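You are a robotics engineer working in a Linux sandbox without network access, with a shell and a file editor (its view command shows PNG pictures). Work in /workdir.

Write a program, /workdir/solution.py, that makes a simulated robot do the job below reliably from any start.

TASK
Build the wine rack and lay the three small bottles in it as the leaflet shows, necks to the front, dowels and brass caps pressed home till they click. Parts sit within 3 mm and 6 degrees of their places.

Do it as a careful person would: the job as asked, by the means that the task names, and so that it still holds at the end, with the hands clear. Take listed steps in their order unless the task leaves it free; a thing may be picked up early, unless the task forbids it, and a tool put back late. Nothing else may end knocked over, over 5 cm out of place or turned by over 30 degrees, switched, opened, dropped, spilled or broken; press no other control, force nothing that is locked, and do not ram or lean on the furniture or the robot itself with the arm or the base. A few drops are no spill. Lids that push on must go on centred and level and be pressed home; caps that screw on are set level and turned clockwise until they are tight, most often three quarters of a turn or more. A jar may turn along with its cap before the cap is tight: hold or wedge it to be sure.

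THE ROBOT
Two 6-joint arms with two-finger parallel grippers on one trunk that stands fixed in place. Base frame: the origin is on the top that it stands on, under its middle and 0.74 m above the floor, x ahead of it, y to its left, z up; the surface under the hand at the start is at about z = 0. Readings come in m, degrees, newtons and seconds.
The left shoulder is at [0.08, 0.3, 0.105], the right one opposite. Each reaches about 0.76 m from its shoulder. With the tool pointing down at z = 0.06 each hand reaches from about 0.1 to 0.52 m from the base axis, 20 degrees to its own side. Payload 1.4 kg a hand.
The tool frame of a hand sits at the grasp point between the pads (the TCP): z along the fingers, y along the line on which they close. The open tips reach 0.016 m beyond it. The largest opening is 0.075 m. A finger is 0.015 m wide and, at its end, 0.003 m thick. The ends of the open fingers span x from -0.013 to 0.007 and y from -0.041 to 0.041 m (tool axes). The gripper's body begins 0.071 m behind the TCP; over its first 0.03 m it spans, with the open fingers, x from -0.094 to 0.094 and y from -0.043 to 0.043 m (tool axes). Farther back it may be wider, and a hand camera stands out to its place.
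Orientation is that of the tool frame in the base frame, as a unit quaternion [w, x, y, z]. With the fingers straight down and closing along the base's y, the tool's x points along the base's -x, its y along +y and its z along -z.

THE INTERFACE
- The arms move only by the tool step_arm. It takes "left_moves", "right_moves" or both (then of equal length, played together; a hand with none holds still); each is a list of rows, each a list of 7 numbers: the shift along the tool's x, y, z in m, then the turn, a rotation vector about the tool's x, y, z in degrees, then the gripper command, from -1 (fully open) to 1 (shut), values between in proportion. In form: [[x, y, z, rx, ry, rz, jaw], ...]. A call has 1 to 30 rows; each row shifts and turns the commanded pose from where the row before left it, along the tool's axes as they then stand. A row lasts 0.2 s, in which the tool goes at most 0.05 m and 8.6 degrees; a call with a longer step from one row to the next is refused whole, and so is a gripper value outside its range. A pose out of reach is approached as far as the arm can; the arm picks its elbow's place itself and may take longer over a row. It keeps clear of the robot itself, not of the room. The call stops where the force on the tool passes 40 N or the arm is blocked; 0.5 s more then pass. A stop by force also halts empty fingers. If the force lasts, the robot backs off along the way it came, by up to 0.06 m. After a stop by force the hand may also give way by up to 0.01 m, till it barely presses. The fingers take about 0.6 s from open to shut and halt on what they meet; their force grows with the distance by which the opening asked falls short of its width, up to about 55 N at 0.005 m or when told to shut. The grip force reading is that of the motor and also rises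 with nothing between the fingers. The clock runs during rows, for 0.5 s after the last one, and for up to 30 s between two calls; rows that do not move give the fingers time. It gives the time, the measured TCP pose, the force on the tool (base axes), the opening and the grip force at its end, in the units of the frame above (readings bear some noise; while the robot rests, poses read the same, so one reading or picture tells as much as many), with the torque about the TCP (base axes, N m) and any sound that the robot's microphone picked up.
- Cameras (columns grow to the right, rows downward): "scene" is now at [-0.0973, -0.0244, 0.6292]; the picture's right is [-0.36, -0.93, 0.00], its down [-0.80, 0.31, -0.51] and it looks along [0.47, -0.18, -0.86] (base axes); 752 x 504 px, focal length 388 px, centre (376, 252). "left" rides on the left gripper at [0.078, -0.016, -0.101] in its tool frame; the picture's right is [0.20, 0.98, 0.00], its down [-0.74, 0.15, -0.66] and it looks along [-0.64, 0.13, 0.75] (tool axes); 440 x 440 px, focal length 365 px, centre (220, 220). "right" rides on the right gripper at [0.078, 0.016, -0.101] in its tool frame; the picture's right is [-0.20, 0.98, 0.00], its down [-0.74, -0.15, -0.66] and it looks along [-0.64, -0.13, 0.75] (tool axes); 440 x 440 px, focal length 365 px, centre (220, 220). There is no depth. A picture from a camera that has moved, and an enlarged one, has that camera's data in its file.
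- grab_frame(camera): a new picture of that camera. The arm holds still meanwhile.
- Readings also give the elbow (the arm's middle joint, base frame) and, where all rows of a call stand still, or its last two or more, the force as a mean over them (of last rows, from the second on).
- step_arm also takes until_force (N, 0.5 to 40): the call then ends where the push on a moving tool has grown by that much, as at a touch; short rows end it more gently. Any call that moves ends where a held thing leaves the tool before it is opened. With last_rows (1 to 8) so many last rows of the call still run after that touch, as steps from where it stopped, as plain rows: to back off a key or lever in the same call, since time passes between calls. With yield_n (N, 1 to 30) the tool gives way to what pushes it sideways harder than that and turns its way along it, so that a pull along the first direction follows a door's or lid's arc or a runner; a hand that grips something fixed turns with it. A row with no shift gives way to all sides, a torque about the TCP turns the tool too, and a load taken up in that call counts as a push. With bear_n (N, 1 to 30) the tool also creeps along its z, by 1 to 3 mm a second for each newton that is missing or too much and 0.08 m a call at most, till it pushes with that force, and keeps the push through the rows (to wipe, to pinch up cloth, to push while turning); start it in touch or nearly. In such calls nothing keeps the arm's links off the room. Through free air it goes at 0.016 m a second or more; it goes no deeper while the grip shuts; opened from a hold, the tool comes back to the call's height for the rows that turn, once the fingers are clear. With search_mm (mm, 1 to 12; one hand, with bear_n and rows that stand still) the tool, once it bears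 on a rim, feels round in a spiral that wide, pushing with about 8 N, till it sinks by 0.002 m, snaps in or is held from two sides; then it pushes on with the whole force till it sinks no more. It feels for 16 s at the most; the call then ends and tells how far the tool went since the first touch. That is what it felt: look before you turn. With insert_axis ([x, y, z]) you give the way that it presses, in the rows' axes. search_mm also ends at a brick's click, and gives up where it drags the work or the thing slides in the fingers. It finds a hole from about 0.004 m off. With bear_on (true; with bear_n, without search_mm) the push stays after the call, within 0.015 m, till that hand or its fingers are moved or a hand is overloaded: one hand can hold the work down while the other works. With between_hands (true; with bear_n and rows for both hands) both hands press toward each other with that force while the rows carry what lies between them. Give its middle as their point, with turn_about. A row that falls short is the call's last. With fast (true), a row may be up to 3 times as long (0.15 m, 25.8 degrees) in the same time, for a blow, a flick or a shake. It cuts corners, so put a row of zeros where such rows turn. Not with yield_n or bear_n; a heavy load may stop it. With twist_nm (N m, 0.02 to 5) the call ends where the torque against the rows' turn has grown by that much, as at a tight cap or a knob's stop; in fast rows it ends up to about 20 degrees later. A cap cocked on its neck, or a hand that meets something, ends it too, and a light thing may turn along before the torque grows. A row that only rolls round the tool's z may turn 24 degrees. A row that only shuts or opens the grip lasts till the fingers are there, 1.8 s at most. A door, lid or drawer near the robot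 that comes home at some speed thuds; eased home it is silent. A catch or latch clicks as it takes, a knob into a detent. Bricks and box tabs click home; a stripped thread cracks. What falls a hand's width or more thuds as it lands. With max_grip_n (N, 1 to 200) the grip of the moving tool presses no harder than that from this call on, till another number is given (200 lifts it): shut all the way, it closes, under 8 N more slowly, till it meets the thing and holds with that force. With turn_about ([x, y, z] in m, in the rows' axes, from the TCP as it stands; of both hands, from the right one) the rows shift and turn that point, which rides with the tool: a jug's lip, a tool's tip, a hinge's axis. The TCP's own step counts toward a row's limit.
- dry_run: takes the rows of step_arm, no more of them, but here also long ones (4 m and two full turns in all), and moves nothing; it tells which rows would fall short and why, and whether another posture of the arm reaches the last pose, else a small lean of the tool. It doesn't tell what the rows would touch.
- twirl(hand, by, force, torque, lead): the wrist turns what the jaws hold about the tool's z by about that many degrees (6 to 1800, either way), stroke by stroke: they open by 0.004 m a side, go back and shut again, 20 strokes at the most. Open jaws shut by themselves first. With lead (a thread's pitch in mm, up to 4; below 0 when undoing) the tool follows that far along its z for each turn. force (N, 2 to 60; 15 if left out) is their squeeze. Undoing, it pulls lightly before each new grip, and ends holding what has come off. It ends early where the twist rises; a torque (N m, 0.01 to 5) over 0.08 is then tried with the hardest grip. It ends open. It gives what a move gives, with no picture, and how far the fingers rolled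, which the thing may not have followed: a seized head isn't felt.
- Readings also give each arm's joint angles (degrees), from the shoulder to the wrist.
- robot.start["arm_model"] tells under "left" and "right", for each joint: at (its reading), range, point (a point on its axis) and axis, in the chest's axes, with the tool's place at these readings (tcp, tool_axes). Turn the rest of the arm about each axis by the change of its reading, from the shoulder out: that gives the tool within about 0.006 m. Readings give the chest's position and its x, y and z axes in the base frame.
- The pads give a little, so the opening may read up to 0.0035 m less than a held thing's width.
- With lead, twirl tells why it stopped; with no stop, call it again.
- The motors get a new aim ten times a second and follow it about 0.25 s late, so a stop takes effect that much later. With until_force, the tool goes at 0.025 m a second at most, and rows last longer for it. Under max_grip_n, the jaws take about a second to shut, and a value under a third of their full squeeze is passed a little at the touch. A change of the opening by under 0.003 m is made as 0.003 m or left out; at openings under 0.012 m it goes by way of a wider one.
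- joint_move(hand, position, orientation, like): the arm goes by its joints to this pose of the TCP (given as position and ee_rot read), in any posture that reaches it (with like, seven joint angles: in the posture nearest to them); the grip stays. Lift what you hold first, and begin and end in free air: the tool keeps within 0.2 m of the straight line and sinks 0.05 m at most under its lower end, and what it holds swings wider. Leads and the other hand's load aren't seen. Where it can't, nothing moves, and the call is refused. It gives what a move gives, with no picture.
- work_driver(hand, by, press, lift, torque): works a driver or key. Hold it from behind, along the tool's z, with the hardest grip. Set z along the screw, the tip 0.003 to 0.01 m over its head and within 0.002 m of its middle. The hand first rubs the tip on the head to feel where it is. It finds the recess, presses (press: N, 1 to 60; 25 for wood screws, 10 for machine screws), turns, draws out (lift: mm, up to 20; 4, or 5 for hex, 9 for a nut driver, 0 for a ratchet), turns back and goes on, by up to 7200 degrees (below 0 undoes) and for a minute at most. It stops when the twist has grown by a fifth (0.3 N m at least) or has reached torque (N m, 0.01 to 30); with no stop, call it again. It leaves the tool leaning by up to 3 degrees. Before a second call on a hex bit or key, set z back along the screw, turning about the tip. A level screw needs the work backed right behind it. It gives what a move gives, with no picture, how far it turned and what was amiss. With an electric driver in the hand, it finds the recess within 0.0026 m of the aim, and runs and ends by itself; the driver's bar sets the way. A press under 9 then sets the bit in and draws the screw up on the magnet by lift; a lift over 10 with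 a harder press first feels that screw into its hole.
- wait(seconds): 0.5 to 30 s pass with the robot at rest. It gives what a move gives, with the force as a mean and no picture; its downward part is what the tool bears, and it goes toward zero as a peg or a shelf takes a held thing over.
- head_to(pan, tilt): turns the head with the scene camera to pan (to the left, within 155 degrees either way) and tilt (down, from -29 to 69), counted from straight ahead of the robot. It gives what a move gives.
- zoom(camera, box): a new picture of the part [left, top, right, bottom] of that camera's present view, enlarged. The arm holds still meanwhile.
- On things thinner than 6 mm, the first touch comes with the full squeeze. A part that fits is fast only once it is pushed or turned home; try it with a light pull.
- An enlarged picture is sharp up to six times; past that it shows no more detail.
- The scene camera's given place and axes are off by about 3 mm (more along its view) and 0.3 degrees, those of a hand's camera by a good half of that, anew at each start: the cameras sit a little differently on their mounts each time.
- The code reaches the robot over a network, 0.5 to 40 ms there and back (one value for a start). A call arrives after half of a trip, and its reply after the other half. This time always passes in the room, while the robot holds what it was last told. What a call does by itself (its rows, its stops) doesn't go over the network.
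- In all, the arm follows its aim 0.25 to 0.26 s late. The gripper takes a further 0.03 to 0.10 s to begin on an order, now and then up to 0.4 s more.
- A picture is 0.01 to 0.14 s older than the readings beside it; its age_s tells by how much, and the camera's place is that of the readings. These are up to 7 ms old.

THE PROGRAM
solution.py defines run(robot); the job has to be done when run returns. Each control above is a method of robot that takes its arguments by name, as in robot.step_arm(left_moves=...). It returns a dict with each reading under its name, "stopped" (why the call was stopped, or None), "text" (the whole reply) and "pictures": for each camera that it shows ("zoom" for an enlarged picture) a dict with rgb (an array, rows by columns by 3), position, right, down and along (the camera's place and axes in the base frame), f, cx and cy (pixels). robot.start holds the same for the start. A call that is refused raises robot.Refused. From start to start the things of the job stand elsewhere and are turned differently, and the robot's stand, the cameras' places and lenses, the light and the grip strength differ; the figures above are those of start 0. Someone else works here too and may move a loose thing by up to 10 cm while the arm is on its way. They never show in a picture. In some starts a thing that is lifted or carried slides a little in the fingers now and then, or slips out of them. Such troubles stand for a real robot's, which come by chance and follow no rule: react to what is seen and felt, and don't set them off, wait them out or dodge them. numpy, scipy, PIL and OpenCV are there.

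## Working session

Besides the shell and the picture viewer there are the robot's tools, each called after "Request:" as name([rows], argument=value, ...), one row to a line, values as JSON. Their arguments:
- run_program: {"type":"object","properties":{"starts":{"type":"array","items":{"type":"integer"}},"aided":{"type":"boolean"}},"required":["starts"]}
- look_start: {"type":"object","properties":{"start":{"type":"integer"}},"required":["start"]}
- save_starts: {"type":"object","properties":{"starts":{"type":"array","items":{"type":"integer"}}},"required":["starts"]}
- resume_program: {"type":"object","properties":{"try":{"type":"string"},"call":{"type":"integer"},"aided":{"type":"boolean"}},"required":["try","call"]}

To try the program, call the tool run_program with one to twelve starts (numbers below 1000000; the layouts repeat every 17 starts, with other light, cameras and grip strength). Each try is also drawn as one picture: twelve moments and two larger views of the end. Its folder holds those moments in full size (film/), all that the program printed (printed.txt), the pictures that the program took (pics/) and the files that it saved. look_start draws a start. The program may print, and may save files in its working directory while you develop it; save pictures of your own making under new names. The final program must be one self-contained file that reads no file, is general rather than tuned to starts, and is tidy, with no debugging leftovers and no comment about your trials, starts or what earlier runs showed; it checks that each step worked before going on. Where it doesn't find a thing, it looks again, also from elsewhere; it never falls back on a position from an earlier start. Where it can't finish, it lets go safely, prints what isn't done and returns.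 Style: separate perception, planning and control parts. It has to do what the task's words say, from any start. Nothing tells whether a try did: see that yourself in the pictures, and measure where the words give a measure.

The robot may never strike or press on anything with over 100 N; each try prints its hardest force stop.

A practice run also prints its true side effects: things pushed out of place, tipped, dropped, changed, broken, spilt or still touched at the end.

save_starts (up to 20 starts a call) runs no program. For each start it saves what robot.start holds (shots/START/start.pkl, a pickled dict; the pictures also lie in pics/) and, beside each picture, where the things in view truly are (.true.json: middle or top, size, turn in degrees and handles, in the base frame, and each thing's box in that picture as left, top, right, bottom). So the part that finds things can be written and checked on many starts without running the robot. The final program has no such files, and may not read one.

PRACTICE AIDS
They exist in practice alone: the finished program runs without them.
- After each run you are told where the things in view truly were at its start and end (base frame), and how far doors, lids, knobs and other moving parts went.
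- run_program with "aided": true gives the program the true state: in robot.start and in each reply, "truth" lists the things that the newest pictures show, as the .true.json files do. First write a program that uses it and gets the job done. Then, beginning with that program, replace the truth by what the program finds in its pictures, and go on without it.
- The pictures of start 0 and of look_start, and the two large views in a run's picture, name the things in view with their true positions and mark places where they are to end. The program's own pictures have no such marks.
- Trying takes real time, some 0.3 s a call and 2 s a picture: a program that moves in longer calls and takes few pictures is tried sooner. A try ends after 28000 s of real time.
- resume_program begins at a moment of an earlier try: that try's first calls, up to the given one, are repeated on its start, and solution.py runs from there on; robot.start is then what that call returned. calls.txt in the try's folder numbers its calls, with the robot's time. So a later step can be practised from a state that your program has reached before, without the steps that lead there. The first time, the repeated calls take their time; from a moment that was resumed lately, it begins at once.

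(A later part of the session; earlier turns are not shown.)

```bash
cd /workdir && ls -la src dev runs && cat /tmp/ps.txt | head -40
```

```text
dev:
total 276
drwxr-xr-x 2 agent agent  4096 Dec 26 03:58 .
drwxr-xr-x 9 agent agent  4096 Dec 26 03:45 ..
-rw-r--r-- 1 agent agent   256 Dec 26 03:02 E5.npy
-rw-r--r-- 1 agent agent   902 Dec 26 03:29 a4.py
-rw-r--r-- 1 agent agent  2390 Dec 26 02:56 base.py
-rw-r--r-- 1 agent agent  2426 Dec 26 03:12 c1.py
-rw-r--r-- 1 agent agent   361 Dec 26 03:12 c2.py
-rw-r--r-- 1 agent agent  1699 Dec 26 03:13 c3.py
-rw-r--r-- 1 agent agent  2053 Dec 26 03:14 c4.py
-rw-r--r-- 1 agent agent 55102 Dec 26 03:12 cal_006_start0.pkl
-rw-r--r-- 1 agent agent 55102 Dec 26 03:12 cal_006_start17.pkl
-rw-r--r-- 1 agent agent  1277 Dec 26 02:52 e1.py
-rw-r--r-- 1 agent agent  2079 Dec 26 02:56 e2.py
-rw-r--r-- 1 agent agent  1941 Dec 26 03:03 e3.py
-rw-r--r-- 1 agent agent  1434 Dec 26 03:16 e4.py
-rw-r--r-- 1 agent agent  2219 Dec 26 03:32 e5.py
-rw-r--r-- 1 agent agent  1120 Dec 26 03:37 f1.py
-rw-r--r-- 1 agent agent   501 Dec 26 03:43 f2.py
-rw-r--r-- 1 agent agent  2644 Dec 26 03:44 f3.py
-rw-r--r-- 1 agent agent   930 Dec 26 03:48 j1.py
-rw-r--r-- 1 agent agent  1119 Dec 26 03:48 j2.py
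-rw-r--r-- 1 agent agent   702 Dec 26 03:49 j3.py
-rw-r--r-- 1 agent agent   564 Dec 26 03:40 k1.py
-rw-r--r-- 1 agent agent  2430 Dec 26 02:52 kin.py
-rw-r--r-- 1 agent agent  1032 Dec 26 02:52 kin0.py
-rw-r--r-- 1 agent agent   823 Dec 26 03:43 lib.py
-rw-r--r-- 1 agent agent   862 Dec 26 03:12 lib0.py
-rw-r--r-- 1 agent agent   680 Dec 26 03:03 logger.py
-rw-r--r-- 1 agent agent  1681 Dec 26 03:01 m1.py
-rw-r--r-- 1 agent agent  3279 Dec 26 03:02 m2.py
-rw-r--r-- 1 agent agent  1450 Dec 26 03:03 meas.py
-rwxr-xr-x 1 agent agent   139 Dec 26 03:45 mk.sh
-rw-r--r-- 1 agent agent  1237 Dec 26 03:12 parts.py
-rw-r--r-- 1 agent agent  7201 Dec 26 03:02 shapes.py
-rw-r--r-- 1 agent agent  7660 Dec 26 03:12 view.py
-rw-r--r-- 1 agent agent   798 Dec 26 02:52 ws.py
-rw-r--r-- 1 agent agent  2580 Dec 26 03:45 x1.py
-rw-r--r-- 1 agent agent  3146 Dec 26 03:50 x2.py
-rw-r--r-- 1 agent agent  1014 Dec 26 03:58 x3.py
-rw-r--r-- 1 agent agent  4661 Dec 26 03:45 xbase.py

runs:
total 84
drwxr-xr-x 21 agent agent 4096 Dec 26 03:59 .
drwxr-xr-x  9 agent agent 4096 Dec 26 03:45 ..
drwxr-xr-x  4 agent agent 4096 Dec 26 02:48 002_start0
drwxr-xr-x  4 agent agent 4096 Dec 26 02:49 003_start0
drwxr-xr-x  4 agent agent 4096 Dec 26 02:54 004_start0
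drwxr-xr-x  4 agent agent 4096 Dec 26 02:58 005_start0
drwxr-xr-x  4 agent agent 4096 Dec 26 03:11 006_start0
drwxr-xr-x  4 agent agent 4096 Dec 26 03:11 006_start17
drwxr-xr-x  4 agent agent 4096 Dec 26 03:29 007_start6
drwxr-xr-x  4 agent agent 4096 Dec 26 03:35 008_start0
drwxr-xr-x  4 agent agent 4096 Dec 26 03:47 009_start0
drwxr-xr-x  4 agent agent 4096 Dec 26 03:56 010_start0
drwxr-xr-x  4 agent agent 4096 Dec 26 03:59 011_start17
drwxr-xr-x  4 agent agent 4096 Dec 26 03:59 011_start18
drwxr-xr-x  4 agent agent 4096 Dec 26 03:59 011_start19
drwxr-xr-x  4 agent agent 4096 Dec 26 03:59 011_start20
drwxr-xr-x  4 agent agent 4096 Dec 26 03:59 011_start21
drwxr-xr-x  4 agent agent 4096 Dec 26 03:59 011_start22
drwxr-xr-x  4 agent agent 4096 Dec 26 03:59 011_start23
drwxr-xr-x  4 agent agent 4096 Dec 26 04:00 011_start24
drwxr-xr-x  4 agent agent 4096 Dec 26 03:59 011_start25

src:
total 60
drwxr-xr-x 2 agent agent  4096 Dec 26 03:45 .
drwxr-xr-x 9 agent agent  4096 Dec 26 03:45 ..
-rw-r--r-- 1 agent agent  9753 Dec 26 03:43 10_geometry.py
-rw-r--r-- 1 agent agent  5301 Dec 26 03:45 20_models.py
-rw-r--r-- 1 agent agent  7042 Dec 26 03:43 30_pictures.py
-rw-r--r-- 1 agent agent 10028 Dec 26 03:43 40_belief.py
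-rw-r--r-- 1 agent agent  9590 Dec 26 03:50 70_arm.py
USER       PID %CPU %MEM    VSZ   RSS TTY      STAT START   TIME COMMAND
root         1  0.2  0.4  70464 17416 ?        S<Ll 02:43   0:11 /process_api --firecracker-init --addr 0.0.0.0:2024 --max-ws-buffer-size 32768 --block-local-co
root      1202  0.2  0.0      0     0 ?        I    02:57   0:08 [kdamond.0]
               total        used        free      shared  buff/cache   available
Mem:            3984         358        3549          13         294        3626
Swap:              0           0           0
```

```bash
cd /workdir && cat src/10_geometry.py src/20_models.py
```

```text
import cv2
import numpy as np
from scipy.spatial.transform import Rotation

# ======================================================================================
# Geometry: poses are 4 x 4 matrices, twists are three shifts and a rotation vector
# ======================================================================================

MM = 0.001
DEG = np.pi / 180
EX, EY, EZ = np.eye(3)


def rot(axis, angle):
    return cv2.Rodrigues(np.asarray(axis, float) * angle)[0]


def pose(R=np.eye(3), p=(0, 0, 0)):
    T = np.eye(4)
    T[:3, :3], T[:3, 3] = R, p
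    return T


def shift(x=0.0, y=0.0, z=0.0):
    return pose(p=(x, y, z))


def turn(axis, angle):
    return pose(rot(axis, angle))


def level(x, y, z, yaw=0.0):
    return pose(rot(EZ, yaw), (x, y, z))


def inv(T):
    return pose(T[:3, :3].T, -T[:3, :3].T @ T[:3, 3])


def apply(T, X):
    return np.asarray(X) @ T[:3, :3].T + T[:3, 3]


def norm(v):
    return np.sqrt((np.asarray(v, float) ** 2).sum(-1))


def unit(v):
    return np.asarray(v, float) / np.maximum(norm(v), 1e-12)[..., None]


def wrap(angle, period=2 * np.pi):
    return (angle + period / 2) % period - period / 2


def bearing(v):
    return np.arctan2(v[1], v[0])


def twist(v):
    return pose(rot(v[3:6], 1.0), v[:3])


def untwist(T):
    return np.r_[T[:3, 3], Rotation.from_matrix(T[:3, :3]).as_rotvec()]


def adjoint(T):
    """Takes a twist in the frame T to the same motion as a twist of the outer frame."""
    A = np.zeros((6, 6))
    A[:3, :3] = A[3:, 3:] = T[:3, :3]
    A[:3, 3:] = np.cross(T[:3, 3], T[:3, :3].T).T
    return A


def blend(A, B, k):
    """The pose a share k of the way from A to B."""
    return A @ twist(k * untwist(inv(A) @ B))


def line_samples(a, b, step):
    a, b = np.asarray(a, float), np.asarray(b, float)
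    n = max(1, int(round(norm(b - a) / step)))
    return a + (b - a) * (np.arange(n)[:, None] + 0.5) / n, np.tile(unit(b - a), (n, 1))


def circle_samples(centre, radius, step):
    n = max(12, int(round(2 * np.pi * radius / step)))
    a = (np.arange(n) + 0.5) * 2 * np.pi / n
    out = np.c_[np.cos(a), np.sin(a), np.zeros(n)]
    return np.asarray(centre) + radius * out, np.c_[-out[:, 1], out[:, 0], out[:, 2]], out


class Shape:
    """A solid made of boxes (low, high), cylinders along z (radius, bottom, top) and hulls (normals, limits)."""

    def __init__(self, boxes=(), cylinders=(), hulls=(), corners=()):
        self.boxes = np.array(boxes, float).reshape(-1, 2, 3)
        self.cylinders = np.array(cylinders, float).reshape(-1, 3)
        self.hulls = [(np.r_[np.eye(3), -np.eye(3)], np.r_[high, -low]) for low, high in self.boxes] + list(hulls)
        corners = np.array([*corners, *self.boxes.reshape(-1, 3),
                            *(c for r, a, b in self.cylinders for c in ((-r, -r, a), (r, r, b)))])
        self.low, self.high = corners.min(0), corners.max(0)
        self.middle, self.reach = (self.low + self.high) / 2, norm(self.high - self.low) / 2

    def hides(self, eye, X, grow):
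        """Which of the points X the solid, grown by that much, covers as seen from the eye (own frame)."""
        d = eye - X
        hit = np.zeros(len(X), bool)
        for normals, limits in self.hulls:
            rate = d @ normals.T + 1e-12
            t = (limits + grow - X @ normals.T) / rate
            hit |= np.where(rate < 0, t, 0).max(1) < np.where(rate > 0, t, 1).min(1)
        for radius, bottom, top in self.cylinders:
            dd, dx = (d[:, :2] ** 2).sum(1) + 1e-12, (d[:, :2] * X[:, :2]).sum(1)
            root = np.sqrt(np.maximum(dx * dx - dd * ((X[:, :2] ** 2).sum(1) - (radius + grow) ** 2), 0))
            a, b = (np.array([[bottom - grow], [top + grow]]) - X[:, 2]) / (d[:, 2] + 1e-12)
            hit |= (np.maximum(np.maximum((-dx - root) / dd, np.minimum(a, b)), 0)
                    < np.minimum(np.minimum((-dx + root) / dd, np.maximum(a, b)), 1))
        return hit

    def distance(self, X):
        """Signed distance of points (own frame) from the boxes and cylinders."""
        gaps = [np.maximum(low - X, X - high) for low, high in self.boxes]
        gaps += [np.stack([np.hypot(X[:, 0], X[:, 1]) - r, np.maximum(a - X[:, 2], X[:, 2] - b)], -1)
                 for r, a, b in self.cylinders]
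        return np.min([norm(np.maximum(gap, 0)) + np.minimum(gap.max(-1), 0) for gap in gaps], 0)

    def outline(self, eye, step):
        """Visible edge points, their tangents and their weights (own frame)."""
        X, D, W = zip(*self.edges(eye, step))
        W = np.concatenate([np.full(len(x), w) for x, w in zip(X, W)])
        X, D = np.concatenate(X), np.concatenate(D)
        seen = ~self.hides(eye, X, -0.5 * MM)
        return X[seen], D[seen], W[seen]


class Turned(Shape):
    """A body of revolution about z; its profile lists (radius, z, weight as a crease) in mm."""

    def __init__(self, profile, cylinders):
        super().__init__(cylinders=np.array(cylinders) * MM)
        self.profile = np.array(profile, float) * [MM, MM, 1]
        side = np.diff(self.profile[:, :2], axis=0)
        self.normals = unit(np.c_[side[:, 1], -side[:, 0]])
        self.radius, self.length = self.profile[:, :2].max(0)
        heights = np.linspace(0, self.length, int(self.length / (6 * MM)) + 2)
        radii = np.interp(heights, self.profile[1:-1, 1] + 1e-9 * np.arange(len(profile) - 2), self.profile[1:-1, 0])
        self.skin = np.concatenate([circle_samples([0, 0, z], r, 8 * MM)[0] for r, z in zip(radii, heights)])

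    def edges(self, eye, step):
        reach = np.hypot(eye[0], eye[1]) + 1e-9
        for (r0, z0, _), (r1, z1, _), (nr, nz) in zip(self.profile, self.profile[1:], self.normals):
            c = (nr * r0 - nz * (eye[2] - z0)) / (nr * reach) if abs(nr) > 1e-6 else 2
            if abs(c) < 1 and np.hypot(r1 - r0, z1 - z0) > 0.4 * step:
                for a in bearing(eye) + np.arccos(c) * np.array([-1, 1]):
                    u = np.array([np.cos(a), np.sin(a)])
                    yield *line_samples([*(r0 * u), z0], [*(r1 * u), z1], step), 1.0
        for (r, z, crease), below, above in zip(self.profile[1:-1], self.normals, self.normals[1:]):
            X, D, out = circle_samples([0, 0, z], r, step)
            sight = eye - X
            view = np.c_[(sight * out).sum(1), sight[:, 2]]
            a, b = view @ below > 0, view @ above > 0
            if below[0] * above[1] - below[1] * above[0] > 1e-6:
                yield X[a != b], D[a != b], 1.0
            if crease:
                yield X[a & b], D[a & b], crease


class Bar(Shape):
    """A side profile (x, z) drawn out along y, with upright holes (x, y, top, radius); all in mm."""

    def __init__(self, profile, width, boxes, holes=()):
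        self.profile, self.half = np.array(profile, float) * MM, width / 2 * MM
        super().__init__([([x0 * MM, -self.half, 0], [x1 * MM, self.half, top * MM]) for x0, x1, top in boxes])
        self.holes = np.array(holes, float).reshape(-1, 4) * MM
        rim = np.concatenate([line_samples(p, q, 8 * MM)[0] for p, q in zip(self.profile, np.roll(self.profile, -1, 0))])
        self.skin = np.concatenate([np.insert(np.r_[rim, self.profile], 1, y, 1) for y in (-self.half, 0, self.half)])

    def edges(self, eye, step):
        P, Q = self.profile, np.roll(self.profile, -1, axis=0)
        normal = unit(np.c_[Q[:, 1] - P[:, 1], P[:, 0] - Q[:, 0]])
        front = ((eye[[0, 2]] - P) * normal).sum(1) > 0
        for i, (p, q) in enumerate(zip(P, Q)):
            for y in (-self.half, self.half):
                side = (eye[1] - y) * y > 0
                if side or front[i]:
                    weight = 0.3 if i == 0 and not front[0] else 0.6 if side and front[i] else 1.0
                    yield *line_samples([p[0], y, p[1]], [q[0], y, q[1]], step), weight
            if (front[i] or front[i - 1]) and normal[i] @ normal[i - 1] < 0.8:
                weight = 0.3 if i < 2 and not front[0] else 0.6 if front[i] and front[i - 1] else 1.0
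                yield *line_samples([p[0], -self.half, p[1]], [p[0], self.half, p[1]], step), weight
        for x, y, top, radius in self.holes:
            if not 0 < eye[2] < top:
                yield *circle_samples([x, y, top if eye[2] > 0 else 0], radius, step * 0.6)[:2], 1.0


class Loft(Shape):
    """Rectangles (z, x0, x1, y0, y1) in mm, from high z to low, joined by flat faces; the first ones give edges."""

    def __init__(self, sections, edged):
        self.rings = np.array([[(x0, y0, z), (x1, y0, z), (x1, y1, z), (x0, y1, z)] for z, x0, x1, y0, y1 in sections]) * MM
        self.edged, hulls = edged, []
        for a, b in zip(self.rings, self.rings[1:]):
            normals = np.r_[unit(np.cross(b - a, np.roll(a, -1, 0) - a)), [EZ, -EZ]]
            hulls.append((normals, (normals * np.r_[a, a[:1], b[:1]]).sum(1)))
        super().__init__(hulls=hulls, corners=self.rings.reshape(-1, 3))
        lines = [(a[k], b[k]) for a, b in zip(self.rings, self.rings[1:]) for k in range(4)]
        lines += [(a[k] + share * (a[k + 1] - a[k]), b[k] + share * (b[k + 1] - b[k]))
                  for a, b in zip(self.rings, self.rings[1:]) for k in (0, 2) for share in (1 / 3, 2 / 3)]
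        self.skin = np.concatenate([self.rings[0]] + [line_samples(a, b, 7 * MM)[0] for a, b in lines])

    def edges(self, eye, step):
        for i, (a, b, (normals, limits)) in enumerate(zip(self.rings[:self.edged], self.rings[1:], self.hulls)):
            front = normals @ eye > limits
            for k in range(4):
                if front[k] != front[(k - 1) % 4]:
                    yield *line_samples(a[k], b[k], step), 1.0
                if i == 0 and front[k] != front[4]:
                    yield *line_samples(a[k], a[(k + 1) % 4], step / 3), 1.0


# ======================================================================================
# Models: the kit, the leaflet's plan and the robot's build
# ======================================================================================

def slab(length, width, height, holes=()):
    x = length / 2
    return Bar([(-x, 0), (x, 0), (x, height), (-x, height)], width, [(-x, x, height)], holes)


def rail(height, notches, depth, radius):
    top = [(110, 20)] + ([(70, 20), (70, height)] if height > 20 else [])
    half = np.arccos(1 - depth / radius)
    boxes, edge = [(-110, 110, min(20, height - depth))], 70 if height > 20 else 110
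    for x in notches:
        top += [(x + radius * np.sin(a), height - depth + radius * (1 - np.cos(a))) for a in np.linspace(half, -half, 9)]
        boxes.append((x + radius * np.sin(half), edge, height))
        edge = x - radius * np.sin(half)
    boxes.append((-70 if height > 20 else -110, edge, height))
    top += ([(-70, height), (-70, 20)] if height > 20 else []) + [(-110, 20)]
    return Bar([(-110, 0), (110, 0)] + top, 24, boxes, [(-95, 0, 20, 6.5), (95, 0, 20, 6.5)])


CORNERS = [(x, y) for y in (60, -60) for x in (-95, 95)]
DOME = [(10.3 * np.cos(a) ** 0.93, 14.5 + 7.5 * np.sin(a) ** 0.93, 0) for a in np.linspace(0, np.pi / 2, 7)[:-1]]
BOTTLE = Turned([(0, 0, 0), (23.5, 0, 0.3), (26, 3, 0), (26, 19, 0.6), (26, 26, 0.6), (26, 78.5, 0.6), (26, 89.5, 0.6),
                 (26, 114, 0), (12, 140, 0), (12, 152.5, 1), (12, 190, 0.6), (0, 190, 0)],
                [(26, 2, 114), (19, 113, 127), (12, 126, 190)])
SHAPES = {
    "plinth": slab(230, 160, 16, [(x, y, 16, 6.3) for x, y in CORNERS]),
    "low back rail": rail(20, [37, -37], 13, 27),
    "low neck rail": rail(32, [37, -37], 11, 13),
    "top back rail": rail(20, [0], 13, 27),
    "top neck rail": rail(32, [0], 11, 13),
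    "dowel": Turned([(0, 0, 0), (4.4, 0, 0.5), (5.9, 1.5, 0), (5.9, 46.5, 0), (4.4, 48, 0.5), (0, 48, 0)], [(5.9, 1, 47)]),
    "post": Turned([(0, 0, 0), (12, 0, 1), (12, 49.7, 0.7), (6, 49.7, 0.4), (6, 81.1, 0.2), (4.1, 83, 0.4), (0, 83, 0)],
                   [(12, 0, 49.7), (6, 49, 82)]),
    "cap": Turned([(0, 0, 0), (10.3, 0, 1), *DOME, (0, 22, 0)], [(10.3, 0, 15), (7, 14, 20)]),
    "rose": BOTTLE, "chardonnay": BOTTLE, "merlot": BOTTLE,
}

SIDE = {"left": 1.0, "right": -1.0}
JOINT_LOW = np.array([-148, -88, 2, -88, 2, -118]) * DEG
JOINT_HIGH = np.array([173, 118, 175, 88, 178, 118]) * DEG
FINGER_SECTIONS = [(15.7, -5.85, 6.05, 0.1, 2.8), (-11.4, -29.4, 6.3, 0.8, 7.45), (-40, -51.4, 6.4, 2.7, 19.2),
                   (-48, -68, 6.5, 3, 25), (-56, -97, 6.5, 3, 26)]
FINGERS = {1: Loft(FINGER_SECTIONS, 2), -1: Loft([(z, a, b, -d, -c) for z, a, b, c, d in FINGER_SECTIONS], 2)}
PALM = Shape(np.array([[(-97, -42, -85), (7, 42, -54)], [(-72, -28, -140), (-16, 28, -85)]]) * MM)
HAND_CAMERA = Shape(np.array([[(68, -27, -124), (98, 27, -92)], [(-16, -20, -124), (80, 20, -110)]]) * MM)
FULL_GAP = 75 * MM


def forward(hand, q):
    """The tool's pose at joint angles q, with a point on each joint's axis and the axes."""
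    s = SIDE[hand]
    points = np.array([(60, 300, 64), (80, 300, 105), (80, 300, 369), (325, 300, 429), (325, 300, 355), (325, 300, 319.7)])
    points = points * [MM, s * MM, MM]
    axes = np.array([-s * EZ, EY, EY, EY, s * EX, s * EZ])
    T = np.eye(4)
    for j, angle in enumerate(q - np.array([0, 0, 90, 90, 90, 0]) * DEG):
        R = rot(axes[j], angle)
        T = T @ pose(R, points[j] - R @ points[j])
        points[j], axes[j] = apply(T, points[j]), T[:3, :3] @ axes[j]
    return T @ pose(np.diag([-1.0, 1, -1]), (0.281, 0.3 * s, 0.1887)), points, axes


def inverse(hand, T):
    """The joint angles that put the tool at T, or None beyond the arm's length."""
    s = SIDE[hand]
    wrist = T[:3, 3] - 0.1663 * T[:3, 2] - 0.044 * T[:3, 0] - (0.06, 0.3 * s, 0.105)
    azimuth = bearing(wrist)
    R = rot(EZ, -azimuth) @ T[:3, :3]
    roll, pitch = np.arcsin(np.clip(R[1, 2], -1, 1)), np.arctan2(-R[0, 2], -R[2, 2])
    spin = bearing(-(rot(EY, pitch) @ rot(EX, roll)).T @ R[:, 0])
    r, h = np.hypot(wrist[0], wrist[1]) - 0.02 + 0.074 * np.sin(pitch), wrist[2] + 0.074 * np.cos(pitch)
    upper, fore = 0.264, np.hypot(0.245, 0.06)
    c = (r * r + h * h - upper ** 2 - fore ** 2) / (2 * upper * fore)
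    if abs(c) > 1:
        return None
    bend = np.arccos(c)
    shoulder = np.arctan2(r, h) - np.arctan2(fore * np.sin(bend), upper + fore * np.cos(bend))
    elbow = bend + np.arctan2(0.06, 0.245)
    return np.array([-s * azimuth, shoulder, elbow, pitch + np.pi - shoulder - elbow, np.pi / 2 + s * roll, s * spin])


def joint_room(q):
    return -np.inf if q is None else min((q - JOINT_LOW).min(), (JOINT_HIGH - q).min())


def weight_torques(hand, q):
    T, points, axes = forward(hand, q)
    centres = np.array([points[0], points[1:3].mean(0), points[2:4].mean(0), points[4], points[5], apply(T, (-0.035, 0, -0.095))])
    weights = 9.81 * np.array([0, 1.2, 1.0, 0.45, 0.35, 0.6])
    return np.array([np.cross(weights[j:] @ (centres[j:] - points[j]), -EZ) @ axes[j] for j in range(6)])


def tool_turn(heading, lean):
    """The fingers point down and lean forward along the heading; the jaws close level."""
    return pose(rot(EZ, heading) @ rot(EY, -lean) @ np.diag([-1.0, 1, -1]))
```

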